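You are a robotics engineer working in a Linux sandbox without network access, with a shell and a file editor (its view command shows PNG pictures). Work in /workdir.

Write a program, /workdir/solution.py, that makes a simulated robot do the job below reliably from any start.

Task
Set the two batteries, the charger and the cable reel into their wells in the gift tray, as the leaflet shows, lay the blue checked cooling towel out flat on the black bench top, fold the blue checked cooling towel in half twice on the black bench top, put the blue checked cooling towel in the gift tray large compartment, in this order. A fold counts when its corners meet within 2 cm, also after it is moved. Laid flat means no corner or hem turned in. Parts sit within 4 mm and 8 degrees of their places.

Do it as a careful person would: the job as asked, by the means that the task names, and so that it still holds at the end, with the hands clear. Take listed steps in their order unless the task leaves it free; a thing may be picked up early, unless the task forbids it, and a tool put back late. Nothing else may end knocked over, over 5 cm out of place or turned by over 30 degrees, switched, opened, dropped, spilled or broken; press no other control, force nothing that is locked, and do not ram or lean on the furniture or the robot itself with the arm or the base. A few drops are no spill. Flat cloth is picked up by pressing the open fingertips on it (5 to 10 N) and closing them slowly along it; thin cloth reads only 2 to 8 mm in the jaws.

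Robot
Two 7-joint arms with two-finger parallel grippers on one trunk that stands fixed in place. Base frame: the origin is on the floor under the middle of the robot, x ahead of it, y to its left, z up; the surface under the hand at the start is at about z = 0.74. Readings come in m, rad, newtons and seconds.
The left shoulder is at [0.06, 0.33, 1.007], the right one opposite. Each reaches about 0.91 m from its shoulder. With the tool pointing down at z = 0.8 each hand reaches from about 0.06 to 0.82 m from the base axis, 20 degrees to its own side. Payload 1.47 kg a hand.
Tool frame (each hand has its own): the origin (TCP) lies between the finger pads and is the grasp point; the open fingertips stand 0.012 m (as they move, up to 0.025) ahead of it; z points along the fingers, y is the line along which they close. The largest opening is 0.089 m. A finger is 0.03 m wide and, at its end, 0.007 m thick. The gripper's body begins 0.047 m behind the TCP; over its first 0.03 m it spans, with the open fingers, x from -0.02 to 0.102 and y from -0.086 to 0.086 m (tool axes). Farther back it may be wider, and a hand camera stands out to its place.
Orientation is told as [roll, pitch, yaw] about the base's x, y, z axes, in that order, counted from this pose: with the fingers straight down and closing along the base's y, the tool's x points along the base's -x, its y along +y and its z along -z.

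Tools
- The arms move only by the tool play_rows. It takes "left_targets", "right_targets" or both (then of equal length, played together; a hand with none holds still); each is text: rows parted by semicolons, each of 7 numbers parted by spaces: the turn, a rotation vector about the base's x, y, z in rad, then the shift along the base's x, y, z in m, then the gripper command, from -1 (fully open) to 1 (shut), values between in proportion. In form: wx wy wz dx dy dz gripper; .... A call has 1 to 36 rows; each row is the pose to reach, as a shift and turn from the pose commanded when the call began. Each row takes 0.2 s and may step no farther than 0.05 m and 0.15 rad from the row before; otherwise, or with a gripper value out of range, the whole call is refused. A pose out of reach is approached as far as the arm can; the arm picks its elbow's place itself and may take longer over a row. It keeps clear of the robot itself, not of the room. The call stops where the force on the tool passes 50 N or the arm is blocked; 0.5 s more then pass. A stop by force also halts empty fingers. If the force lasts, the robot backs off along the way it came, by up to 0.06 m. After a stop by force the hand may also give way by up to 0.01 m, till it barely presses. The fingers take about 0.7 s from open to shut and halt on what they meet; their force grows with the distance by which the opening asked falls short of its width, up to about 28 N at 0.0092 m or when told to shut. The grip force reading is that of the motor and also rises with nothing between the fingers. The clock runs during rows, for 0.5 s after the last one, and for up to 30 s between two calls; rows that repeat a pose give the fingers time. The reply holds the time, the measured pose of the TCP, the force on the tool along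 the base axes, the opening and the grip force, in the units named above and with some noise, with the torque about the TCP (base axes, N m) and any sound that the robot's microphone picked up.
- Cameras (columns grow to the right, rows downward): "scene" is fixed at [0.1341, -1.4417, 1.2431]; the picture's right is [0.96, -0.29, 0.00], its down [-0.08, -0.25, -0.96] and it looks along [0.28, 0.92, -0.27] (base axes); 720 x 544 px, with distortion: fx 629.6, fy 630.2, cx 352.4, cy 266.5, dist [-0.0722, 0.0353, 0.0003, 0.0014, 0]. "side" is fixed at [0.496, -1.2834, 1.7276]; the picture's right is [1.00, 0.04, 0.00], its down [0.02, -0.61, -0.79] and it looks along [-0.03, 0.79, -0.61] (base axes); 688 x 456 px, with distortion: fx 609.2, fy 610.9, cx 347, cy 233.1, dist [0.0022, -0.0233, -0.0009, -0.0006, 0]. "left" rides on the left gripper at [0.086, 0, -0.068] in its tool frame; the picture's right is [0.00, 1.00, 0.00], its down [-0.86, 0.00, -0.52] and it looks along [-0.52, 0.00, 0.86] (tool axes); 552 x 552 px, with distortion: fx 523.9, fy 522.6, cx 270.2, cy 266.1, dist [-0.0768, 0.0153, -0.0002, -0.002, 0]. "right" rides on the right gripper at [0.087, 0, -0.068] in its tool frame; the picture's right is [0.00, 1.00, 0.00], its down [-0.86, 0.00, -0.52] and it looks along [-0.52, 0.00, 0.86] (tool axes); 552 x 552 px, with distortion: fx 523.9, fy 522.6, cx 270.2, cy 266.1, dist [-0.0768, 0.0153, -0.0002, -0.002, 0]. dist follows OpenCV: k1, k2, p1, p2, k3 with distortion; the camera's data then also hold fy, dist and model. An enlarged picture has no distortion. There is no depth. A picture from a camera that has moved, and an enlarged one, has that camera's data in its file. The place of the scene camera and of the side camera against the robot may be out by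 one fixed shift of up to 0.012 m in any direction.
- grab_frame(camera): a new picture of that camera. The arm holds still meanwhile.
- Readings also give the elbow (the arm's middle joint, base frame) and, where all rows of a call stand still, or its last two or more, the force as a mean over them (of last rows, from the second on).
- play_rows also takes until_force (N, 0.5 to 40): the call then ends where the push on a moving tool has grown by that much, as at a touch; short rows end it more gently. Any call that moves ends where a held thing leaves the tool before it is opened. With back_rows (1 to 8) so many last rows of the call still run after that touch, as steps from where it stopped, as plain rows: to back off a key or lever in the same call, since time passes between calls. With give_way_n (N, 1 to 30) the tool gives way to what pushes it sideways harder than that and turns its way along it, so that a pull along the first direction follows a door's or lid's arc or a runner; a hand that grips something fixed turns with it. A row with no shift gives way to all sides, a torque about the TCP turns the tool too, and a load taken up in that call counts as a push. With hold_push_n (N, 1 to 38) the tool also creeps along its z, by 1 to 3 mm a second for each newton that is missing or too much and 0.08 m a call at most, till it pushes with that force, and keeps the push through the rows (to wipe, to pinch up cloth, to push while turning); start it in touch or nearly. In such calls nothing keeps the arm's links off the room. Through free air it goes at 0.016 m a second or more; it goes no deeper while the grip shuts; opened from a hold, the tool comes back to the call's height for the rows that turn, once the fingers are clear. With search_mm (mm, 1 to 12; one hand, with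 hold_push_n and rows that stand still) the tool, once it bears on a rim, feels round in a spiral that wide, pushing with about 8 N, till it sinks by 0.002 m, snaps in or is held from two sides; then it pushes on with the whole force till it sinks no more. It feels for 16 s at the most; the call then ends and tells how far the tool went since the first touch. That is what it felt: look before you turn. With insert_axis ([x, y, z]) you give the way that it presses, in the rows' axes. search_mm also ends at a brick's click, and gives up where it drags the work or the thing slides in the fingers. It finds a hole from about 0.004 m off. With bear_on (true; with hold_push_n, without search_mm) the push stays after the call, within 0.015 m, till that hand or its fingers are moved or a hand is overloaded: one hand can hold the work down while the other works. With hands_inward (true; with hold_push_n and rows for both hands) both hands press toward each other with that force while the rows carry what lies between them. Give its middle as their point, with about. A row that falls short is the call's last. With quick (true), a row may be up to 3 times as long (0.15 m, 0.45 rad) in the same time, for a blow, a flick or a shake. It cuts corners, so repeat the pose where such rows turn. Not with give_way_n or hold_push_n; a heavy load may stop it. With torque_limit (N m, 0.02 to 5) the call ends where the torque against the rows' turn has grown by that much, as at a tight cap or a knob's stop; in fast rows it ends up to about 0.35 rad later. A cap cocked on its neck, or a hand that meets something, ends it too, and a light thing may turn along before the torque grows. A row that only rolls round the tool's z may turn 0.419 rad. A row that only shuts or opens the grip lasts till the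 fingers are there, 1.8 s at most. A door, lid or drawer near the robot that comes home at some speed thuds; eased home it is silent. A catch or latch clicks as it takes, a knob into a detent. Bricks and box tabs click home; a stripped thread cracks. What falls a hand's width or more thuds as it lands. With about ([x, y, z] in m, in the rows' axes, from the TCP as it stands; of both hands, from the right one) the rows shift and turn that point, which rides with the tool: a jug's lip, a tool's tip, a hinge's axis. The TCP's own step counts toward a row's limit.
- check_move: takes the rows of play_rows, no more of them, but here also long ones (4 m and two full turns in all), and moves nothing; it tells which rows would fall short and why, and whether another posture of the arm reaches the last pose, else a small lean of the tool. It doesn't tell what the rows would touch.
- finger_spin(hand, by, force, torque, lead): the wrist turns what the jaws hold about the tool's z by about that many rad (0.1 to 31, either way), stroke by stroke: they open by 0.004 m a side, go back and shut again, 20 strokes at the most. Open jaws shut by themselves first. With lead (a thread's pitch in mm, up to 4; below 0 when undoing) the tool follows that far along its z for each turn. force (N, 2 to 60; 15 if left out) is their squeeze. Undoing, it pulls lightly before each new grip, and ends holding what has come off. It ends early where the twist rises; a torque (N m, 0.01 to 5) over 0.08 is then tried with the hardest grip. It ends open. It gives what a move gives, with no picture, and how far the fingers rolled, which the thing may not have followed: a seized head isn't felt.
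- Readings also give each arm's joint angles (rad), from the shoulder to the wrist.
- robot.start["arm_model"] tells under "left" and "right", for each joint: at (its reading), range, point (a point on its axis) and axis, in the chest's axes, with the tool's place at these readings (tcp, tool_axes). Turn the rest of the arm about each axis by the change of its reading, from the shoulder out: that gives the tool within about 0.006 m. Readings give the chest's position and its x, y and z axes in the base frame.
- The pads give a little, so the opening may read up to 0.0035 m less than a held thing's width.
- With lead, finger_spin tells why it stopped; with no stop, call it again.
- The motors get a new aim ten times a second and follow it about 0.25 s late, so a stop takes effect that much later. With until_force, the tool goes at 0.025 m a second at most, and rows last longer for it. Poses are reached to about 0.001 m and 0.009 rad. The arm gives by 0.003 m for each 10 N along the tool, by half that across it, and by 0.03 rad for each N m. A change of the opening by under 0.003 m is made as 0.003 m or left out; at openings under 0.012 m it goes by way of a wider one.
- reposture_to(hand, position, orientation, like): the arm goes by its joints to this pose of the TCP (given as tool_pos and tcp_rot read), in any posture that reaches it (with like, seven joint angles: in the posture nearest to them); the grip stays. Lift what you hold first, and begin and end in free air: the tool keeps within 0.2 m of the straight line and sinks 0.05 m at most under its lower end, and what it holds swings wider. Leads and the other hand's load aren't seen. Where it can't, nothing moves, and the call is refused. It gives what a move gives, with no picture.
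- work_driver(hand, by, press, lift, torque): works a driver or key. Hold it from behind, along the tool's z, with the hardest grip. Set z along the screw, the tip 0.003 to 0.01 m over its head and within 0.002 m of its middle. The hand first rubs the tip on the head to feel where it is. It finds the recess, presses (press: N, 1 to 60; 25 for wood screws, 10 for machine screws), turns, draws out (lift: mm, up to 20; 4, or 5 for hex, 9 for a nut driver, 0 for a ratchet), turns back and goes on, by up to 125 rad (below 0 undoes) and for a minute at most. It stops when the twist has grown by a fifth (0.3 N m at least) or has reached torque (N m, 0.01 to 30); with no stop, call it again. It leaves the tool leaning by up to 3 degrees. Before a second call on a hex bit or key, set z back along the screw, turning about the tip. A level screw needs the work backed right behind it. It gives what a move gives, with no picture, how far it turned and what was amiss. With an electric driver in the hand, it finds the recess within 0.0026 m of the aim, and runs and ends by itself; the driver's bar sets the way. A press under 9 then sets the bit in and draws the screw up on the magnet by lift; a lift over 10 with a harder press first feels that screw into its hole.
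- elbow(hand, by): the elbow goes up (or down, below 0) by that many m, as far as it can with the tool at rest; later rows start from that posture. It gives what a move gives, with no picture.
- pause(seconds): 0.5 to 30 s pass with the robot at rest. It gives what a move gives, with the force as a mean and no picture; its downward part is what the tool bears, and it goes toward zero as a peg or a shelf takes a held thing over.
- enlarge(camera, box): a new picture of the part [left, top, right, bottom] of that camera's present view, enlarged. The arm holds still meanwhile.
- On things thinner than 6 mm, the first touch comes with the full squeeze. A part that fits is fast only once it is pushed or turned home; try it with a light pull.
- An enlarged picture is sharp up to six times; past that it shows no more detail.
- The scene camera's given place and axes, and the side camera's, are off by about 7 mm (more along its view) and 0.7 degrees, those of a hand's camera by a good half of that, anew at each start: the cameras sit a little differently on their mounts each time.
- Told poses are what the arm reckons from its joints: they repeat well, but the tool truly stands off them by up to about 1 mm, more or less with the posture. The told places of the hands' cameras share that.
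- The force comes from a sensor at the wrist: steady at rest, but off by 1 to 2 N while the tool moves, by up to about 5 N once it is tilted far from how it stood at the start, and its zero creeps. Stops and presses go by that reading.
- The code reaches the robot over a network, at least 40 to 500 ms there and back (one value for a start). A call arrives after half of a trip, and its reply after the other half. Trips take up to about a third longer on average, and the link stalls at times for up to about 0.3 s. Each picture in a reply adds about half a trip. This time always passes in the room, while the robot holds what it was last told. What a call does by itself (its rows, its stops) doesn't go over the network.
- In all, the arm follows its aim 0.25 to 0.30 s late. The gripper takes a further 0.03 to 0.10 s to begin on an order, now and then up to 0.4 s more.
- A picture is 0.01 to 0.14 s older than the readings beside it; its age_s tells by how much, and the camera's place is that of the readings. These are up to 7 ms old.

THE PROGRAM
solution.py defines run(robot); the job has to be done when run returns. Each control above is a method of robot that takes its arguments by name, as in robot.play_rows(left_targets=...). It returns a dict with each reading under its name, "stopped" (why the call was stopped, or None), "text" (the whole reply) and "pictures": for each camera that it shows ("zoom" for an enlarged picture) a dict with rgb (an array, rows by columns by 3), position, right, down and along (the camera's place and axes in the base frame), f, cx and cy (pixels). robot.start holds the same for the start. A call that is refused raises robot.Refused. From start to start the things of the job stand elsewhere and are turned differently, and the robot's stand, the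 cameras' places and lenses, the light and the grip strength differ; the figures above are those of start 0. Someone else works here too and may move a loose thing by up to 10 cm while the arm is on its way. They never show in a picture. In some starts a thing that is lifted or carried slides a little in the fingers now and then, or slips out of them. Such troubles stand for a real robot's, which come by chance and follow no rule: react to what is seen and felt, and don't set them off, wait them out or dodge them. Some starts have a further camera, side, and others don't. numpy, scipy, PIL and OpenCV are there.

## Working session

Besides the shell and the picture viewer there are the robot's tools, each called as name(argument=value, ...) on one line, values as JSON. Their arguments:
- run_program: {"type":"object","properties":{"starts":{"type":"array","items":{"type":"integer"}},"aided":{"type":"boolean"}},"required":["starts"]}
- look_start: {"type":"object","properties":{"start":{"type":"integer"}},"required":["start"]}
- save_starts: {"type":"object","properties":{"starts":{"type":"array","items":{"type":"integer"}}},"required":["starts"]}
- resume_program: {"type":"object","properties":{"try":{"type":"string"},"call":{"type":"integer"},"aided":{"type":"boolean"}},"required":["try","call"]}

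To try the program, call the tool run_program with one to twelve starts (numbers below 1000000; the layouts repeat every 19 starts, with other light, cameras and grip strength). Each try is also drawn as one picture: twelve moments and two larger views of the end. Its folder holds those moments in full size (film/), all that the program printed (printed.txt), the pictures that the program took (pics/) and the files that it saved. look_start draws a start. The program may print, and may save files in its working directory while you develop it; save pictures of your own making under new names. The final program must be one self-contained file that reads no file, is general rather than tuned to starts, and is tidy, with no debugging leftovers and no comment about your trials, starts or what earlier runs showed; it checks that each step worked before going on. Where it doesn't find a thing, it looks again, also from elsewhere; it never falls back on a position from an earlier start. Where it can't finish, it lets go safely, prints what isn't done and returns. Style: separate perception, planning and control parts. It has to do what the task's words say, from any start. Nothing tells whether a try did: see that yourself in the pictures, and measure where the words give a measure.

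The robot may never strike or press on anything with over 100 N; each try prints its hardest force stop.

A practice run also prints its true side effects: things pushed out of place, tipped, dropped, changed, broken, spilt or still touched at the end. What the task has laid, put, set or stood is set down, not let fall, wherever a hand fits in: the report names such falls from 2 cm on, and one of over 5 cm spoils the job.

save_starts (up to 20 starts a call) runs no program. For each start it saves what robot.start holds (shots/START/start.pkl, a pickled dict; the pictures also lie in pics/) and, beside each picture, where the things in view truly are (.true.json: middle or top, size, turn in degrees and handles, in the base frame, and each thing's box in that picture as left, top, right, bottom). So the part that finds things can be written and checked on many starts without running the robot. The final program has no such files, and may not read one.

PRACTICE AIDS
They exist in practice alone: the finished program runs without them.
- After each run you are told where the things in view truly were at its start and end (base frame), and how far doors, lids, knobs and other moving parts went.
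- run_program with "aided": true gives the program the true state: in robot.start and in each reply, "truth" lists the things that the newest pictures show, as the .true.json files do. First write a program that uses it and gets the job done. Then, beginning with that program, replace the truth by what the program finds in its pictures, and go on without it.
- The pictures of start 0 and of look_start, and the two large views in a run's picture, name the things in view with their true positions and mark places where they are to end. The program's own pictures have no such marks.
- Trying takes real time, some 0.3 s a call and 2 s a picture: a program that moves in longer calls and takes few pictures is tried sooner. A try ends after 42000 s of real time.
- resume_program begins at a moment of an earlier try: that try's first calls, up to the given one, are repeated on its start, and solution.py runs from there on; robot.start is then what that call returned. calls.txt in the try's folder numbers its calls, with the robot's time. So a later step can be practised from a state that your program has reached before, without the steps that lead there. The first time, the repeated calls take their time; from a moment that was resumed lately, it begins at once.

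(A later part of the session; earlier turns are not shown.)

```bash
cd /workdir/dev; cat b_cloth.py; cat dbg2.py x5.py
```

```text
# ---------------------------------------------------------------- perception: the towel

TOWEL_LONG, TOWEL_SHORT = 0.395, 0.295
FLAT, HALF, QUARTER = (TOWEL_SHORT, TOWEL_LONG), (0.148, TOWEL_LONG), (0.149, 0.2)  # depth and width on the bench
CHECK = 0.03
CLOTH_Z = BENCH_Z + 0.001


def find_bench_edge(view):
    """How far ahead the bench begins, as told by the brown strip along its edge. None if that is not seen."""
    ahead = np.arange(0.12, 0.6, 0.002)
    x, y = np.meshgrid(ahead, view.on_level(view.middle, BENCH_Z)[0, 1] + np.linspace(-0.1, 0.1, 51), indexing="ij")
    points = np.dstack([x, y, np.full(x.shape, BENCH_Z)])
    red, _, blue = np.moveaxis(view.sample(points), -1, 0)
    brown = ndimage.uniform_filter1d(np.median((red - blue) / (red + blue + 10), axis=1), 3)
    ridge = (brown - np.maximum(np.roll(brown, 6), np.roll(brown, -6))) * (view.shows(points, 15).mean(axis=1) > 0.7)
    return ahead[ridge.argmax()] if ridge.max() > 0.05 else None


@dataclass(eq=False)
class Corner:
    """A corner of the towel's outline. `blunt` is how much of its tip is missing (m)."""
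    p: np.ndarray
    inward: np.ndarray
    blunt: float = 0.0
    score: float = 0.0

    @property
    def edges(self):
        """The directions in which its two edges leave it, counter-clockwise."""
        return np.array([heading(angle_of(self.inward) + turn) for turn in (-math.pi / 4, math.pi / 4)])

    def gap_to(self, other):
        return np.linalg.norm(self.p - other.p)


@dataclass
class Shape:
    """The four-sided figure that an outline follows, counter-clockwise from its near right corner.

    `ragged` is how far the outline strays from its sides, away from the corners."""
    corners: list
    ragged: float

    @property
    def points(self):
        return np.array([corner.p for corner in self.corners])

    @property
    def middle(self):
        return self.points.mean(axis=0)

    @property
    def sides(self):
        return np.linalg.norm(np.roll(self.points, -1, axis=0) - self.points, axis=1)

    def middle_of(self, side):
        """The middle of a side, facing inward."""
        index = ("right", "far", "left", "near").index(side)
        a, b = self.points[index], self.points[(index + 1) % 4]
        return Corner((a + b) / 2, left_of(unit(b - a)))

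    def is_like(self, size, slack=0.012):
        """Whether it is a neat rectangle of this depth and width."""
        return np.abs(self.sides - size * 2).max() < slack and self.ragged < 0.8 * slack


def fit_line(points):
    """A point on the best line through some points, its direction from first to last, and the scatter."""
    middle = points.mean(axis=0)
    _, spread, axes = np.linalg.svd(points - middle, full_matrices=False)
    return middle, axes[0] * np.sign(axes[0] @ (points[-1] - points[0])), spread[1] / math.sqrt(len(points))


def crossing(a, along_a, b, along_b):
    return a + along_a * ((b - a) @ left_of(along_b)) / (along_a @ left_of(along_b))


class Sheet:
    """The towel as one picture shows it, mapped onto a level plane. `allowed` tells where it may lie."""
    SPACING = 0.002

    def __init__(self, view, allowed, z=CLOTH_Z):
        self.view, self.z = view, z
        middle = view.on_level(view.middle, z)[0]
        self.cell = max(np.linalg.norm(at_height(middle, z) - view.centre) / 480, 0.0005)
        self.origin = middle - 340 * self.cell
        grid = self.origin + self.cell * np.stack(np.meshgrid(np.arange(680), np.arange(680)), axis=-1)
        grid = np.dstack([grid, np.full(grid.shape[:2], z)])
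        self.rgb = cv2.GaussianBlur(view.sample(grid), (0, 0), 0.8)
        self.known = view.shows(grid) & allowed(grid)
        self.blueness = (self.rgb[..., 2] - self.rgb[..., 0]) / (self.rgb[..., 2] + self.rgb[..., 0] + 20)
        self.mask = self._segment()
        self.area = self.mask.sum() * self.cell ** 2
        self.outline, self.sure = self._trace()

    def _segment(self):
        blue = self.known & (self.blueness > 0.17) & (self.rgb[..., 2] > 50)
        if blue.sum() < 100:
            return np.zeros_like(blue)
        light = self.rgb[..., 2]
        size = round(0.07 / self.cell) | 1
        near = cv2.dilate(blue.astype(np.uint8), np.ones((size, size))) > 0
        ground = self._ground_light(self.known & ~near)
        level = ground + 0.4 * (np.median(light[blue]) - ground)
        mask = self.known & near & ((light > level) | (self.blueness > 0.12) & (light > (level + ground) / 2))
        labels, count = ndimage.label(cv2.morphologyEx(mask.astype(np.uint8), cv2.MORPH_OPEN, np.ones((3, 3))))
        if not count:
            return np.zeros_like(blue)
        return ndimage.binary_fill_holes(labels == 1 + np.argmax(ndimage.sum(blue, labels, range(1, count + 1))))

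    def _ground_light(self, bare):
        """How light the bench is at each place, glare included, as told by the bare stretches around it."""
        light = self.rgb[..., 2]
        usual = np.median(light[bare]) if bare.any() else 40.0
        total, weight = (ndimage.uniform_filter(image, round(0.11 / self.cell)) for image in (light * bare, 1.0 * bare))
        return np.clip((total + 0.01 * usual) / (weight + 0.01), usual, usual + 60)

    def _trace(self):
        """The outline, counter-clockwise at even spacing, and where it is not just the end of the view."""
        contours, _ = cv2.findContours(self.mask.astype(np.uint8), cv2.RETR_EXTERNAL, cv2.CHAIN_APPROX_NONE)
        if self.area < 4e-4:
            return np.zeros((0, 2)), np.zeros(0, bool)
        cells = max(contours, key=len).reshape(-1, 2)[::-1]
        points = self.origin + self.cell * ndimage.gaussian_filter1d(cells.astype(float), 1.0, axis=0, mode="wrap")
        run = np.concatenate([[0], np.cumsum(np.linalg.norm(np.diff(points, axis=0), axis=1))])
        at = np.arange(0, run[-1], self.SPACING)
        outline = np.column_stack([np.interp(at, run, points[:, k]) for k in (0, 1)])
        return outline, self.value(cv2.erode(self.known.astype(np.uint8), np.ones((7, 7))), outline) > 0

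    def lies_as(self, other):
        return np.linalg.norm(self.outline.mean(axis=0) - other.outline.mean(axis=0)) < 0.003

    def covers(self, p):
        return self.value(ndimage.uniform_filter(self.mask.astype(float), round(0.012 / self.cell)), p) > 0.5

    def value(self, image, points):
        cells = np.clip(np.round((np.asarray(points) - self.origin) / self.cell).astype(int), 0, len(image) - 1)
        return image[cells[..., 1], cells[..., 0]]

    def check_waves(self, p, first, second, size=CHECK):
        """The check's waves along two directions in a square patch: size near 1 where it lies flat and square."""
        steps = np.arange(0.002, 0.002 + size, 0.001) + 0.0005
        patch = self.value(self.blueness, p + steps[:, None, None] * first + steps[:, None] * second)
        patch = (patch - patch.mean()) / (patch.std() + 1e-3)
        wave = np.exp(-2j * math.pi * steps / CHECK)
        return 2.3 * np.array([(patch.mean(axis=1) * wave).mean(), (patch.mean(axis=0) * wave).mean()]) * math.sqrt(2)

    def corner_at(self, index, skip, span):
        """The corner formed by the outline's stretches before and after a point, if they are square."""
        lines = []
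        for way in (1, -1):
            at = (index + way * np.arange(round(skip / self.SPACING), round(span / self.SPACING) + 1)) % len(self.outline)
            if not self.sure[at].all():
                return None
            lines.append(fit_line(self.outline[at]))
        (a, first, rough_a), (b, second, rough_b) = lines
        skew = wrap(angle_of(second) - angle_of(first) - math.pi / 2)
        if abs(skew) > 0.4 or max(rough_a, rough_b) > 0.0015:
            return None
        p, inward = crossing(a, first, b, second), unit(first + second)
        score = np.abs(self.check_waves(p, first, second)).min() - 1.2 * abs(skew) - 250 * max(rough_a, rough_b)
        return Corner(p, inward, self.bluntness(p, inward), score)

    def bluntness(self, p, inward):
        offsets = self.outline - p
        return max(0.0, np.min(offsets[np.linalg.norm(offsets, axis=1) < 0.06] @ inward, initial=0.06))

    def corners(self):
        """The outline's square corners at which the check runs with both edges, best first."""
        count, found = len(self.outline), []
        if count < 60:
            return []
        before, after = self.outline - np.roll(self.outline, 15, axis=0), np.roll(self.outline, -15, axis=0) - self.outline
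        turn = np.arctan2(before[:, 0] * after[:, 1] - before[:, 1] * after[:, 0], np.sum(before * after, axis=1))
        for index in np.flatnonzero(turn > 0.7)[::2]:
            for skip, span, handicap in ((0.005, 0.03, 0.1), (0.006, 0.05, 0.0), (0.02, 0.06, 0.1)):
                corner = self.corner_at(index, skip, span)
                if corner and corner.blunt < 0.03:
                    found.append(replace(corner, score=corner.score - handicap))
        found.sort(key=lambda corner: -corner.score)
        best = []
        for corner in found:
            if corner.score > -0.2 and all(np.linalg.norm(corner.p - other.p) > 0.025 for other in best):
                best.append(corner)
        return best

    def corner_near(self, guess):
        """The outline's corner that matches a guess, or else the guess."""
        return next((corner for corner in self.corners if corner.score > 0.4 and corner.gap_to(guess) < 0.015
                     and corner.inward @ guess.inward > 0.9), guess)

    def corner_phases(self):
        """For each corner of the flat towel, the phases with which the check's waves leave it along its edges."""
        points, sides = self.shape.points, []
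        for a, b in zip(points, np.roll(points, -1, axis=0)):
            along = unit(b - a)
            sides.append(np.mean([self.check_waves(a + along * at, along, left_of(along), 2 * CHECK)[1]
                                  for at in np.arange(CHECK, np.linalg.norm(b - a) - 3 * CHECK, CHECK)]))
        return [np.angle([sides[k - 1], sides[k]]) for k in range(4)]

    def corner_by_check(self, guess, phases):
        """Where, within half a check of a guess, the top layer's check has its corner. A bent tip does not affect this."""
        corner, skip = guess, 0.014
        for _ in range(2):
            middle = corner.p + (skip + CHECK) * corner.edges.sum(axis=0)
            turned = [Corner(middle, heading(angle_of(guess.inward) + turn)) for turn in np.arange(-0.25, 0.26, 0.01)]
            waves = [self.check_waves(middle - CHECK * c.edges.sum(axis=0), *c.edges, 2 * CHECK) for c in turned]
            best, wave = max(zip(turned, waves), key=lambda pair: np.abs(pair[1]).sum())
            depth = wrap(CHECK + (np.angle(wave) - phases) * CHECK / (2 * math.pi), best.edges @ (middle - guess.p), CHECK)
            corner = Corner(middle - depth @ best.edges, best.inward, score=np.abs(wave).min())
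        return corner

    def edge_near(self, p, across, along):
        """How far `across` from a point the cloth begins, on a short stretch `along` from there. This also holds in the tray."""
        steps = np.arange(-0.035, 0.025, 0.0005)
        points = p + steps[:, None, None] * across + np.arange(0.012, 0.047, 0.001)[:, None] * along
        blue = np.percentile(self.value(self.blueness, points), 65, axis=1)
        ground = max(blue[:6].mean(), 0.0)
        blur = 5.0 * (self.cell - 0.0007)
        return blur + steps[np.argmax(blue > ground + 0.3 * (np.percentile(blue[-60:], 15) - ground) + 0.02)]

    def outermost(self, corner):
        """The corner that the edges of all layers together make near a given one."""
        depths = [self.edge_near(corner.p, *edges) for edges in (corner.edges, corner.edges[::-1])]
        return Corner(corner.p + depths @ corner.edges, corner.inward)

    def stack_at(self, guess, phases, edge, checks, behind=0.007):
        """At a corner where layers lie on each other: the top layer's corner and the outermost one.

        The top layer's check is followed along one `edge` from some `checks` away, where its crease keeps it in place.
        Along that edge, its corner is taken to lie about so far `behind` the outermost one."""
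        outer = self.outermost(self.outermost(guess))
        along, across = outer.edges[edge], outer.edges[1 - edge]
        start = outer.p + (checks * CHECK + behind) * along
        top = replace(outer, p=start + (self.edge_near(start, across, along) + 0.002) * across)
        for _ in range(checks):
            top = self.corner_by_check(top, phases)
            top.p -= CHECK * top.edges[edge]
        return self.corner_by_check(top, phases), outer

    def tip_at(self, p):
        """The outline's point `p` as a corner that faces the cloth around it."""
        cloth = self.origin + self.cell * np.argwhere(self.mask)[::7, ::-1]
        return Corner(p, unit((cloth[np.linalg.norm(cloth - p, axis=1) < 0.05] - p).sum(axis=0)))

    def tip_farthest_from(self, p):
        tip = self.tip_at(self.outline[np.argmax(np.linalg.norm(self.outline - p, axis=1))])
        return next((corner for corner in self.corners if corner.score > 0.6 and corner.gap_to(tip) < 0.02), tip)

    def shape(self):
        """The four-sided figure that fits the outline, or None where that is nothing like a rectangle."""
        if len(self.outline) < 60:
            return None
        box = cv2.minAreaRect(np.float32(self.outline * 1000))
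        if self.area < 0.75e-6 * box[1][0] * box[1][1]:
            return None
        points = cv2.boxPoints(box).astype(float) / 1000
        points = points[np.argsort([angle_of(p - points.mean(axis=0)) for p in points])]
        for band in (0.04, 0.012, 0.006):
            lines, ragged = [], 0.0
            for a, b in zip(points, np.roll(points, -1, axis=0)):
                along, off = ((self.outline - a) @ np.column_stack([unit(b - a), left_of(unit(b - a))])).T
                beside = (along > 0.022) & (along < np.linalg.norm(b - a) - 0.022) & (off < 0.06)
                near = np.flatnonzero(beside & (np.abs(off) < band))
                if len(near) < 12:
                    return None
                lines.append(fit_line(self.outline[near[np.argsort(along[near])]])[:2])
                ragged = max(ragged, np.abs(off[beside]).max())
            points = np.array([crossing(*lines[k - 1], *lines[k]) for k in range(4)])
        inwards = [unit(lines[k][1] - lines[k - 1][1]) for k in range(4)]
        return Shape([Corner(p, inward, self.bluntness(p, inward)) for p, inward in zip(points, inwards)], ragged)


def blue_cloth(view, tray):
    """Points on the towel's blue checks. Unlike a Sheet, this also holds on the light ground of the tray."""
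    cells = np.stack(np.meshgrid(np.arange(-150, 151), np.arange(-150, 151)), axis=-1)
    points = view.on_level(view.middle, BENCH_Z)[0] + 0.002 * cells
    points = np.dstack([points, np.full(points.shape[:2], TRAY_FLOOR + 0.005)])
    red, _, blue = np.moveaxis(view.sample(points, cv2.GaussianBlur(view.rgb, (0, 0), 1.2)), -1, 0)
    among_wells = tray.covers(points, 0.01) & (tray.local(points)[..., 1] < DIVIDER_Y - 0.004)
    mask = (blue - red > 0.1 * (blue + red + 40)) & view.shows(points) & ~among_wells & ~tray.in_leaflet_zone(points)
    mask = cv2.morphologyEx(mask.astype(np.uint8), cv2.MORPH_OPEN, disc(3))
    labels, count = ndimage.label(cv2.morphologyEx(mask, cv2.MORPH_CLOSE, disc(13)))
    return max((points[labels == label][:, :2] for label in range(1, count + 1)), key=len, default=np.zeros((0, 2)))


def is_folded_twice(cloth):
    if len(cloth) < 1000:
        return False
    _, _, length, width = bounding_box(cloth)
    return -0.025 < length - QUARTER[1] < 0.022 and -0.025 < width - QUARTER[0] < 0.022


def room_in_compartment(cloth, tray):
    """How far the towel stays clear of the large compartment's walls; below 0 where it reaches over them."""
    return np.min(COMPARTMENT_HALF - np.abs(tray.local(cloth) - [0.0, COMPARTMENT_Y]))


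def leading_corner(cloth, near):
    """The corner of a folded towel that is nearest to a place, and the bearing of the diagonal toward it."""
    middle, lie, length, width = bounding_box(cloth)
    along, across = (way * np.sign(way @ (near - middle)) for way in (heading(lie), left_of(heading(lie))))
    diagonal = along * length + across * width
    return Corner(middle + diagonal / 2, -unit(along + across)), angle_of(diagonal)


# ---- debug layer (not in the final file)
import time, pickle
T0 = time.time()
np.set_printoptions(precision=3, suppress=True, linewidth=200)
def _fmt(x):
    if isinstance(x, (float, np.floating)): return "%.3f" % x
    if isinstance(x, (tuple, list)): return "(" + " ".join(_fmt(v) for v in x) + ")"
    return str(x)
def note(*a):
    with open("log.txt", "a") as f: f.write(" ".join(_fmt(x) for x in a) + "\n")
class _D: n = 0; calls = 0; truth = None; arms = None; area = None
_take0 = Arms._take
def _take(s, r): _D.arms = s; _take0(s, r)
Arms._take = _take
_move0 = Arms.move
def _move(s, paths, **k):
    r = _move0(s, paths, **k)
    for h, p in paths.items():
        g = p if isinstance(p, Pose) else list(p)[-1]
        if not r and 'hold_push_n' not in k and (np.linalg.norm(g.p - s.pose[h].p) > 0.009 or g.turn_to(s.pose[h]) > 0.05):
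            note('SHORT', h, g.p, g.yaw, g.lean, s.pose[h].p, s.pose[h].yaw, s.pose[h].lean, s.reading[h + '_joint angles'])
    if r and 'changed by as much' not in r: note('STOP', r, s.reading['clock'], *[s.pose[h].p for h in paths])
    return r
Arms.move = _move
def _look(s, hand):
    r = s.robot.grab_frame(camera=hand)
    pic = dict(r['pictures'][hand]); pic['truth'] = _D.truth = r.get('truth'); pic['mount'] = s.mount[hand]
    if _D.area: pic['area'] = (_D.area.edge, _D.area.tray.centre, _D.area.tray.yaw)
    pic['pose'] = {h: vars(p) for h, p in _D.arms.pose.items()}
    pickle.dump(pic, open('snap_%03d_%s.pkl' % (_D.n, hand), 'wb')); _D.n += 1
    return View(pic, s.mount[hand])
Eyes.look = _look
def trace(cls, *names):
    for name in names:
        def wrapped(*a, _f=getattr(cls, name), _n=name, **k):
            r = _f(*a, **k)
            d = (r.p, r.yaw, r.misfit * 1000) if isinstance(r, Part) else r if isinstance(r, (bool, float, type(None), np.bool_)) else type(r).__name__
            note('<', _n, 'snap', _D.n, 't %.0f real %.0f' % (_D.arms.reading['clock'], time.time() - T0), d)
            return r
        setattr(cls, name, wrapped)
_fm = fit_mount
def fit_mount(s):
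    m, e = _fm(s); note('mount', s[0][1].kind.name, (m * 1000).round(1), e.round(1)); return m, e
trace(Bench, 'get_to_know')
trace(PartSetter, 'try_to_set')
def check_held(e, tray, old, o):
    ts = [t for t in _D.truth or [] if e.kind.name in t['name']]
    t = min(ts, key=lambda t: np.linalg.norm(t['centre'] - e.p), default=None)
    note('held', e.kind.name[:3], _D.n - 1, t and ((t['centre'] - e.p) * 1000).round(1), t and t['tilt'], 'o', o, 'tray', ((tray.centre - old.centre) * 1000).round(1), tray.quality)
STILL = 1.0
def towel_truth():
    t = [t for t in _D.truth or [] if 'towel' in t['name']]
    if not t: return t
    c = np.array(t[0]['own_corners']); d = np.linalg.norm(c[:, None] - c, axis=2).max()
    return (str(c.round(3).tolist()).replace(' ', ''), t[0].get('lies_open'), 'spread %.0f' % (d * 1000) if d < 0.1 else '')
def resumed_bench(robot):
    """Rebuilds the program's state at a resumed moment from /workdir/dev/state."""
    b = Bench(robot)
    for h, sg in (('left', 1), ('right', -1)):
        j = robot.start[h + '_joint angles']
        b.arms.pose[h].yaw = wrap(b.arms.pose[h].yaw, angle_of(wrist_offset(h, b.arms.pose[h])) + sg * (math.pi + j[6]))
        if b.arms.opening(h) < 0.012 and robot.start[h + '_grip_force'] > 10: b.arms.pose[h].opening = 0.
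    return b
LAPS = 4; CAP = 5400
mm = lambda v: (np.asarray(v) * 1000).round().astype(int)
def tips():
    t = [t for t in _D.truth or [] if 'towel' in t['name']]
    if not t: return ''
    c = np.array(t[0]['own_corners']); D = np.linalg.norm(c[:, None] - c, axis=2); f = lambda v: '%d,%d,%d' % tuple(mm(v))
    if D.max() < .15: return ' '.join(f(v - [*c.mean(0)[:2], .741]) for v in c) + ' SPREAD %.0f' % (D.max() * 1000)
    o = np.argsort(c[:, 1]); return ' '.join('%d%d:%s z%d' % (*sorted(p), f(c[max(p)] - c[min(p)]), 1000 * c[p, 2].max() - 741) for p in (o[:2], o[2:]))
trace(Spreader, 'lay_out', 'lay_triangle', 'trail')
_sv = ClothHandler.survey
def _survey(s, *a, **k):
    _D.area = s.area
    if time.time() - T0 > CAP: raise Unfinished('time cap')
    r = _sv(s, *a, **k); sh = r.shape
    note('survey', _D.n - 1, 'call', _D.calls, r.area / TOWEL_LONG / TOWEL_SHORT, sh and ((sh.sides * 1000).round(), round(sh.ragged * 1000), [round(c.blunt * 1000) for c in sh.corners]), *((towel_truth() or []) if r.area > .07 or not sh else [tips()])); return r
ClothHandler.survey = _survey
def zoom(a, h, box=(176, 270, 376, 470)):
    r = a.robot.enlarge(camera=h, box=list(box))
    pic = dict(r['pictures']['zoom']); pic['truth'] = _D.truth = r.get('truth')
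    pickle.dump(pic, open('snap_%03d_z%s.pkl' % (_D.n, h[0]), 'wb')); _D.n += 1
def peek(cloth, tag, hand='left'):
    cloth.eyes.look(hand); note(tag, _D.n - 1, *(towel_truth() or []), *[(tips_of(cloth.arms.pose[h]), cloth.arms.force(h)) for h in HANDS if cloth.holds(h)])
class Counting:
    def __init__(s, robot): s._r = robot
    def __getattr__(s, n):
        v = getattr(s._r, n)
        if n in ('start', 'Refused'): return v
        def f(**k):
            _D.calls += 1; return v(**k)
        return f
def scene(c, p, half=45, cam='scene'):
    pic = c.arms.robot.grab_frame(camera=cam)['pictures'][cam]; u, v = View(pic).pixels(p)
    r = c.arms.robot.enlarge(camera=cam, box=[int(u - half), int(v - half), int(u + half), int(v + half)])
    pic = dict(r['pictures']['zoom']); pic['truth'] = _D.truth = r.get('truth')
    pickle.dump(pic, open('snap_%03d_zs.pkl' % _D.n, 'wb')); _D.n += 1
_tr0 = Arms.travel
def _travel(s, goals, clear=0.0):
    j0 = {h: s.reading[h + '_joint angles'] for h in goals}
    r = _tr0(s, goals, clear)
    for h in goals:
        j = s.reading[h + '_joint angles']
        if JOINTS and (abs(j[2]) > 0.7 or abs(j[4]) > 0.7): note('J', h, s.pose[h].p, s.pose[h].yaw, np.round(j0[h][:6], 1), np.round(j[:6], 1))
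    return r
Arms.travel = _travel
JOINTS = False
def true_part(kind, xy):
    ts = [t for t in _D.truth or [] if kind.name in t['name']]
    if kind is BATTERY and len(ts) > 1: return [(t['centre'], t['tilt']) for t in ts]
    return [(t['centre'], t['yaw'], t['tilt']) for t in ts]
trace(PartSetter, 'clear_tray', 'take_out')
def rel(tag, cloth=None, hand=None):
    """corners relative to the lowest one, mm"""
    t = [t for t in _D.truth or [] if 'towel' in t['name']]
    if not t: return note(tag, _D.n - 1, 'no truth')
    c = np.array(t[0]['own_corners']); d = np.linalg.norm(c[:, None] - c, axis=2).max()
    note(tag, _D.n - 1, c.mean(0)[:2], ' '.join('%d,%d,%d' % tuple(v) for v in ((c - [*c.mean(0)[:2], .741]) * 1000).round()), 'SPREAD %.0f' % (d * 1000))
_run = run
_ci = ClothHandler.__init__
def _init(s, b):
    _ci(s, b); note('edge', s.area.edge, s.area.middle, 'call', _D.calls); _D.area = s.area
    pickle.dump((b.tray.centre, b.tray.yaw, b.eyes.mount, s.area.edge), open('state.pkl', 'wb'))
ClothHandler.__init__ = _init
trace(ClothHandler, 'shake_out'); trace(Folder, 'put_in_tray')
def run(robot):
    try: _run(Counting(robot))
    except Exception:
        import traceback; note('CRASH', traceback.format_exc()); print('CRASH')
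    note('END', _D.arms.reading['clock'], time.time() - T0)
```

```bash
cd /workdir/dev; cat a_head.py d_ctl.py c_plan.py
```

```text
import contextlib
import functools
import itertools
import math
from dataclasses import dataclass, replace

import cv2
import numpy as np
from scipy import ndimage
from scipy.optimize import least_squares
from scipy.spatial.transform import Rotation

HANDS = ("left", "right")
SIDE = {"left": 1, "right": -1}
FULL_OPENING = 0.089
TOOL_DOWN = np.diag([-1.0, 1.0, -1.0])
SHOULDER = {"left": np.array([0.06, 0.33]), "right": np.array([0.06, -0.33])}
UP = np.array([0.0, 0.0, 1.0])
BENCH_Z = 0.74
LEAST_STRETCH, MOST_STRETCH = 0.14, 0.625
MOUNT_SPREAD = np.array([0.003, 0.003, 0.003, 0.005, 0.005, 0.005])


def unit(v):
    v = np.asarray(v, float)
    return v / max(np.linalg.norm(v), 1e-12)


def heading(angle):
    return np.array([np.cos(angle), np.sin(angle)])


def angle_of(v):
    return math.atan2(v[1], v[0])


def wrap(angle, around=0.0, period=2 * math.pi):
    """The equivalent of an angle that lies nearest to `around`."""
    return around + (angle - around + period / 2) % period - period / 2


def left_of(v):
    return np.array([-v[1], v[0]])


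def at_height(xy, z):
    return np.array([xy[0], xy[1], z])


def bounding_box(outline):
    """The smallest rectangle round an outline: its middle, the direction of its length, its length and width."""
    middle, sides, turn = cv2.minAreaRect(np.float32(outline * 1000))
    yaw = math.radians(turn) + (math.pi / 2 if sides[0] < sides[1] else 0.0)
    return np.array(middle) / 1000, yaw, max(sides) / 1000, min(sides) / 1000


def disc(size):
    return cv2.getStructuringElement(cv2.MORPH_ELLIPSE, (round(size) | 1,) * 2)


@dataclass
class Pose:
    """A hand's state: TCP, turn about the vertical (not wrapped), lean and jaw opening.

    `lean` points the way the wrist is tipped away from the TCP; its length is the angle."""
    p: np.ndarray
    yaw: float
    lean: np.ndarray = (0.0, 0.0)
    opening: float = FULL_OPENING

    def __post_init__(self):
        self.p = np.array(self.p, float)
        self.lean = np.array(self.lean, float)

    @property
    def axes(self):
        tip = Rotation.from_rotvec([-self.lean[1], self.lean[0], 0.0])
        return (tip * Rotation.from_rotvec([0.0, 0.0, self.yaw])).as_matrix() @ TOOL_DOWN

    @staticmethod
    def from_axes(p, axes, near_yaw, opening):
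        back = -axes[:, 2]
        lean = unit(back[:2]) * math.acos(np.clip(back[2], -1, 1))
        upright = Rotation.from_rotvec([lean[1], -lean[0], 0.0]).as_matrix() @ axes
        return Pose(p, wrap(angle_of(-upright[:2, 0]), near_yaw), lean, opening)

    def but(self, **changes):
        return replace(self, **changes)

    def shifted(self, shift):
        return replace(self, p=self.p + shift)

    def at_z(self, z):
        return replace(self, p=at_height(self.p, z))

    def toward(self, other, share):
        def mix(a, b):
            return a + (b - a) * share
        return Pose(mix(self.p, other.p), mix(self.yaw, other.yaw), mix(self.lean, other.lean),
                    mix(self.opening, other.opening))

    def turn_to(self, other):
        return abs(other.yaw - self.yaw) + np.linalg.norm(other.lean - self.lean)


def arm_stretch(hand, pose):
    """How far the wrist joint has to be from the shoulder for this pose."""
    along = pose.axes[:, 2]
    d = pose.p - 0.247 * along - at_height(SHOULDER[hand], 1.007)
    return math.hypot(d @ along, np.linalg.norm(np.cross(d, along)) - 0.076)


def wrist_offset(hand, pose):
    return pose.p[:2] - 0.247 * pose.axes[:2, 2] - SHOULDER[hand]


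def within_reach(hand, pose):
    """The pose, leant toward the shoulder or away from it as far as is needed to reach it."""
    home = unit(SHOULDER[hand] - pose.p[:2]) * (1 if arm_stretch(hand, pose) > MOST_STRETCH else -1)
    for extra in np.arange(0.0, 1.1, 0.02):
        leant = pose.but(lean=pose.lean + extra * home)
        if LEAST_STRETCH < arm_stretch(hand, leant) <= MOST_STRETCH and np.linalg.norm(wrist_offset(hand, leant)) > 0.18:
            return leant
    return pose



# ---------------------------------------------------------------- control
class Arms:
    """Moves the hands through poses and keeps the newest readings."""

    def __init__(self, robot):
        self.robot = robot
        self.reading = robot.start
        self.pose = {}
        for hand in HANDS:
            self.pose[hand] = Pose(np.zeros(3), 0.0, opening=robot.start[hand + "_opening"])
        self._take(robot.start)

    def _take(self, reply):
        self.reading = reply
        for hand, old in self.pose.items():
            axes = Rotation.from_euler("xyz", reply[hand + "_tcp_rot"]).as_matrix() @ TOOL_DOWN
            self.pose[hand] = Pose.from_axes(reply[hand + "_tool_pos"], axes, old.yaw, old.opening)

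    def opening(self, hand):
        return self.reading[hand + "_opening"]

    def force(self, hand):
        return np.array(self.reading.get(hand + "_mean force", self.reading[hand + "_force"]))

    def load(self, hand):
        return np.concatenate([self.force(hand), self.reading[hand + "_wrist_torque"]])

    def _rows(self, hand, poses):
        start = self.pose[hand]
        rows = []
        for pose in poses:
            turn = Rotation.from_matrix(pose.axes @ start.axes.T).as_rotvec()
            grip = np.clip(1 - 2 * pose.opening / FULL_OPENING, -1, 1)
            rows.append(" ".join("%.5f" % v for v in (*turn, *(pose.p - start.p), grip)))
        return "; ".join(rows)

    def _sample(self, paths, step, turn, jaw):
        """Cuts the hands' waypoint lists into rows of equal number."""
        rows = {hand: [] for hand in paths}
        last = {hand: self.pose[hand] for hand in paths}
        for goals in zip(*paths.values()):
            goals = dict(zip(paths, goals))
            count = max(max(np.linalg.norm(goals[h].p - last[h].p) / step,
                            last[h].turn_to(goals[h]) / turn,
                            abs(goals[h].opening - last[h].opening) / jaw) for h in paths)
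            count = max(1, math.ceil(count - 1e-6))
            for hand in paths:
                rows[hand] += [last[hand].toward(goals[hand], (k + 1) / count) for k in range(count)]
            last = goals
        return rows

    def move(self, paths, step=0.04, turn=0.14, jaw=0.03, settle=0, **options):
        """Takes each hand through its waypoints. Returns why it stopped early, or None."""
        paths = {h: [p] if isinstance(p, Pose) else list(p) for h, p in paths.items()}
        for hand in paths:
            paths[hand] += paths[hand][-1:] * settle
        for _ in range(8):
            rows = self._sample(paths, step, turn, jaw)
            count = min(36, *map(len, rows.values()))
            while count > 1 and any(self.pose[h].turn_to(p) > 3.0 for h in rows for p in rows[h][:count]):
                count -= 1
            reply = self.robot.play_rows(
                **{h + "_targets": self._rows(h, rows[h][:count]) for h in rows}, **options)
            for hand in rows:
                old, new = self.pose[hand], rows[hand][count - 1]
                self.pose[hand] = old.but(yaw=(old.yaw + new.yaw) / 2, opening=new.opening)
            self._take(reply)
            paths = {hand: rows[hand][count:] for hand in rows}
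            if reply["stopped"] or not any(paths.values()):
                break
        return reply["stopped"]

    def pause(self, seconds):
        self._take(self.robot.pause(seconds=seconds))

    def swing(self, hand, pose):
        """Takes a hand to a pose by its joints, ending with the elbow up and the wrist untwisted."""
        azimuth = angle_of(wrist_offset(hand, pose))
        side = -1 if hand == "left" else 1
        like = [side * azimuth, -0.1, 0.0, 1.9, 0.0, 1.2, side * (azimuth - pose.yaw) - math.pi]
        turn = Rotation.from_matrix(pose.axes @ TOOL_DOWN).as_euler("xyz")
        reply = self.robot.reposture_to(hand=hand, position=pose.p.tolist(), orientation=turn.tolist(), like=like)
        self.pose[hand] = self.pose[hand].but(yaw=pose.yaw)
        self._take(reply)

    def is_twisted(self, hand):
        joints = self.reading[hand + "_joint angles"]
        return abs(joints[2]) > 0.9 or abs(joints[4]) > 0.7 or joints[5] < 0

    def straighten(self, hand):
        """Brings a drifted arm back to its plain posture, with the hand where it is."""
        if self.is_twisted(hand):
            with contextlib.suppress(self.robot.Refused):
                self.swing(hand, self.pose[hand])

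    def approach(self, goals):
        """Takes empty hands to their goals; long ways are made by the joints, so that the arms arrive untwisted."""
        for hand, goal in goals.items():
            now = self.pose[hand]
            if self.is_twisted(hand) or np.linalg.norm((goal.p - now.p)[:2]) > 0.15 or now.turn_to(goal) > 1.7:
                self.move({hand: within_reach(hand, now.at_z(max(now.p[2], 0.9)))})
                with contextlib.suppress(self.robot.Refused):
                    self.swing(hand, within_reach(hand, goal.at_z(max(goal.p[2], 0.92))))
        return self.travel(goals, clear=0.83)

    def is_at(self, hand, pose):
        return np.linalg.norm(self.pose[hand].p - pose.p) < 0.008 and self.pose[hand].turn_to(pose) < 0.06

    def travel(self, goals, clear=0.0):
        """Takes hands through free air, no lower on the way than `clear`, and sees that they arrive."""
        paths = {}
        for hand, goal in goals.items():
            now = self.pose[hand]
            path = [now.at_z(max(now.p[2], clear)), goal.at_z(max(goal.p[2], clear)), goal]
            paths[hand] = [within_reach(hand, pose) for pose in path]
        for _ in range(2):
            if self.move(paths) and any(np.linalg.norm(self.force(hand)) > 15 for hand in goals):
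                self.move({hand: self.pose[hand].shifted(0.05 * UP) for hand in goals})
            if all(self.is_at(hand, path[-1]) for hand, path in paths.items()):
                return True
            paths = {hand: path[1:] or path for hand, path in paths.items()}
        for hand, path in paths.items():
            if not self.is_at(hand, path[-1]):
                self.move({hand: self.pose[hand].at_z(max(self.pose[hand].p[2], 0.9))})
                try:
                    self.swing(hand, path[-1].at_z(max(path[-1].p[2], 0.9)))
                except self.robot.Refused:
                    return False
                self.move({hand: path[-1]})
        return all(self.is_at(hand, path[-1]) for hand, path in paths.items())


class Eyes:
    """Takes pictures with the hands' cameras and keeps what is known about their mounts."""

    def __init__(self, robot):
        self.robot = robot
        self.mount = {hand: np.zeros(6) for hand in HANDS}

    def look(self, hand):
        return View(self.robot.grab_frame(camera=hand)["pictures"][hand], self.mount[hand])


# ---------------------------------------------------------------- planning: the hands and the parts

CAMERA_AT = np.array([0.0865, 0.0, -0.068])
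CAMERA_ALONG = np.array([-0.5177, 0.0, 0.8556])
CAMERA_TILT = 0.544
CARRY_LIFT = 0.046
GRIP_HEIGHT = 0.0065  # of the fingertips over a part's underside: they do not fit between a well's brackets


def fingertip_lead(opening):
    """How far the fingertips stand ahead of the TCP; they swing forward as they close."""
    return math.sqrt(0.055 ** 2 - (opening / 2 - 0.0085) ** 2) - 0.03


def middle_yaw(hand, xy):
    """The yaw in the middle of the wrist's range, with the camera facing away from the shoulder."""
    return angle_of(xy[:2] - SHOULDER[hand]) + SIDE[hand] * math.pi


def is_comfortable(hand, pose, tray=None):
    """Whether the arm takes this pose well inside its limits and clear of the leaflet."""
    offset = wrist_offset(hand, pose)
    outline = pose.p + np.array([[0.115, 0, -0.05], [0, 0.07, -0.05], [0, -0.07, -0.05], [0, 0, 0.02]]) @ pose.axes.T
    return (arm_stretch(hand, pose) < MOST_STRETCH and np.linalg.norm(offset) > 0.18 + 0.08 * np.linalg.norm(pose.lean)
            and abs(pose.yaw - angle_of(offset) - SIDE[hand] * math.pi) < 2.75
            and not (tray and tray.in_leaflet_zone(outline).any()))


def viewpoint(hand, target, distance, yaw, tray=None, tilt=CAMERA_TILT):
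    """A comfortable pose from which the hand's camera looks at the target.

    The hand's tilt is kept near the given one, by default that for a view straight down."""
    for change in (0, -1, 1, -2, 2, -3, 3, -4, 4, -5, 5, -6):
        pose = Pose(np.zeros(3), yaw, heading(yaw) * (tilt + 0.11 * change))
        pose.p = target - pose.axes @ (CAMERA_AT + distance * CAMERA_ALONG)
        if pose.p[2] > 0.83 and is_comfortable(hand, pose, tray):
            return pose
    return None


def calibration_poses(hand, target, tray):
    """Views of one spot from near and far and from several sides."""
    poses = []
    for quarters, distance, aside in ((0, 0.36, 0.1), (0, 0.36, -0.1), (0, 0.19, 0.0), (1, 0.19, 0.0),
                                      (1, 0.36, -0.1), (-1, 0.36, 0.1), (-1, 0.19, 0.0)):
        yaw = middle_yaw(hand, target) + quarters * math.pi / 2
        spot = target + at_height(left_of(heading(yaw)) * aside, 0.0)
        poses.append(viewpoint(hand, spot, distance, yaw, tray, tilt=0.1 if quarters else CAMERA_TILT))
    return [pose for pose in poses if pose and np.linalg.norm(pose.lean) < 0.7]


def parking_pose(hand):
    return Pose([0.32, SIDE[hand] * 0.58, 1.05], SIDE[hand] * math.pi)


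def upright_pose(hand, xy, tip_z, yaw, opening, tray):
    """The upright pose with the fingertips at a place; of the two yaws that do, the more comfortable."""
    p, yaw = at_height(xy, tip_z + fingertip_lead(opening)), wrap(yaw, middle_yaw(hand, xy), math.pi)
    poses = [Pose(p, yaw + turn, opening=opening) for turn in (0.0, math.pi, -math.pi)]
    return next((pose for pose in poses if is_comfortable(hand, pose, tray)), poses[0])


def grasp_pose(hand, part, tray, others):
    """Where the TCP goes to take a part across its width."""
    kind, yaw = part.kind, part.yaw
    if kind is REEL:  # the jaws close past whatever stands nearest
        wall = tray.points(at_height(np.clip(tray.local(part.p), -TRAY_HALF, TRAY_HALF), 0.0))[:2] - part.p[:2]
        near = [unit((o.p - part.p)[:2]) * (o.gap_to(part) - o.kind.length / 2) for o in others if o.gap_to(part) > 0.03]
        yaw = angle_of(min([wall, *near], key=np.linalg.norm))
    return upright_pose(hand, part.p[:2], BENCH_Z + GRIP_HEIGHT, yaw, kind.width, tray).but(opening=kind.width + 0.014)


def from_other_side(hand, pose, tray):
    """The same grasp with the camera on the other side, if the arm can take it."""
    turned = pose.but(yaw=wrap(pose.yaw + math.pi, middle_yaw(hand, pose.p)))
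    return turned if is_comfortable(hand, turned, tray) else pose


def ground_under(points, tray, parts):
    """The height of the highest thing under some points of the plan."""
    ground = tray.ground_under(points).max()
    for part in parts:
        along, across = ((points - part.p[:2]) @ np.column_stack([heading(part.yaw), left_of(heading(part.yaw))])).T
        if np.any((np.abs(along) < part.kind.length / 2) & (np.abs(across) < part.kind.width / 2)):
            ground = max(ground, part.p[2] + part.kind.height / 2)
    return ground


def stray_grasps(hand, kind, outline, tray, others):
    """Poses, best first and all unlike, in which the fingers get down beside a part that lies anyhow."""
    middle, lie, _, _ = bounding_box(outline)
    top = tray.ground_under(middle + 0.7 * (outline - middle)).max() + kind.height
    finger = np.stack(np.meshgrid(np.linspace(-0.016, 0.016, 17), np.linspace(0.002, 0.0135, 7)), axis=-1).reshape(-1, 2)
    found = []
    for turn, aside in itertools.product(np.arange(24) * math.pi / 24, (0.0, 0.004, -0.004, 0.008, -0.008, 0.012, -0.012)):
        axes = np.array([heading(lie + turn), left_of(heading(lie + turn))])
        low, high = np.percentile((outline - middle) @ axes[1], [0, 100])
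        fingers = np.vstack([finger + [aside, high], -finger + [aside, low]]) @ axes + middle
        tips = max(ground_under(fingers, tray, others) + 0.0015, top - 0.016)
        skew = 0.0 if kind is REEL else abs(wrap(turn, 0.0, math.pi / 2))
        bite = top - tips - (0.007 if kind is BATTERY and high - low < 0.05 else 0.0)
        if bite > 0.003 and skew < 0.3 and high - low < FULL_OPENING - 0.01:
            pose = upright_pose(hand, middle + [aside, (low + high) / 2] @ axes, tips, lie + turn, high - low + 0.007, tray)
            found.append((min(bite, 0.01) - 0.01 * skew - 0.2 * abs(aside) - 0.02 * (high - low), pose))
    poses = []
    for _, pose in sorted(found, key=lambda entry: -entry[0]):
        if all(abs(wrap(pose.yaw - better.yaw, 0.0, math.pi)) > 0.7 for better in poses):
            poses.append(pose)
    return poses


def spare_spot(tray, parts):
    """A clear place on the bench, left of the tray."""
    spots = [tray.points([x, y, 0.0])[:2] for y in (0.23, 0.31) for x in (-0.1, -0.02, 0.05)]
    return max(spots, key=lambda spot: min([0.11] + [np.linalg.norm(part.p[:2] - spot) for part in parts]))


def carried(part, before, after):
    """Where a part goes with an upright hand that moves from one pose to another."""
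    turn = after.yaw - before.yaw
    return replace(part, p=after.p + Rotation.from_rotvec(turn * UP).apply(part.p - before.p), yaw=part.yaw + turn)


def pose_to_set(hand, pose, part, seat):
    """The upright pose that brings a part, now held at `pose`, to its seat."""
    yaw = wrap(pose.yaw + seat.yaw - part.yaw, middle_yaw(hand, seat.p))
    if part.kind is REEL:
        yaw = wrap(seat.yaw, pose.yaw, math.pi)
    goal = Pose(pose.p, yaw, opening=pose.opening)
    return goal.shifted(seat.p - carried(part, pose, goal).p)
```

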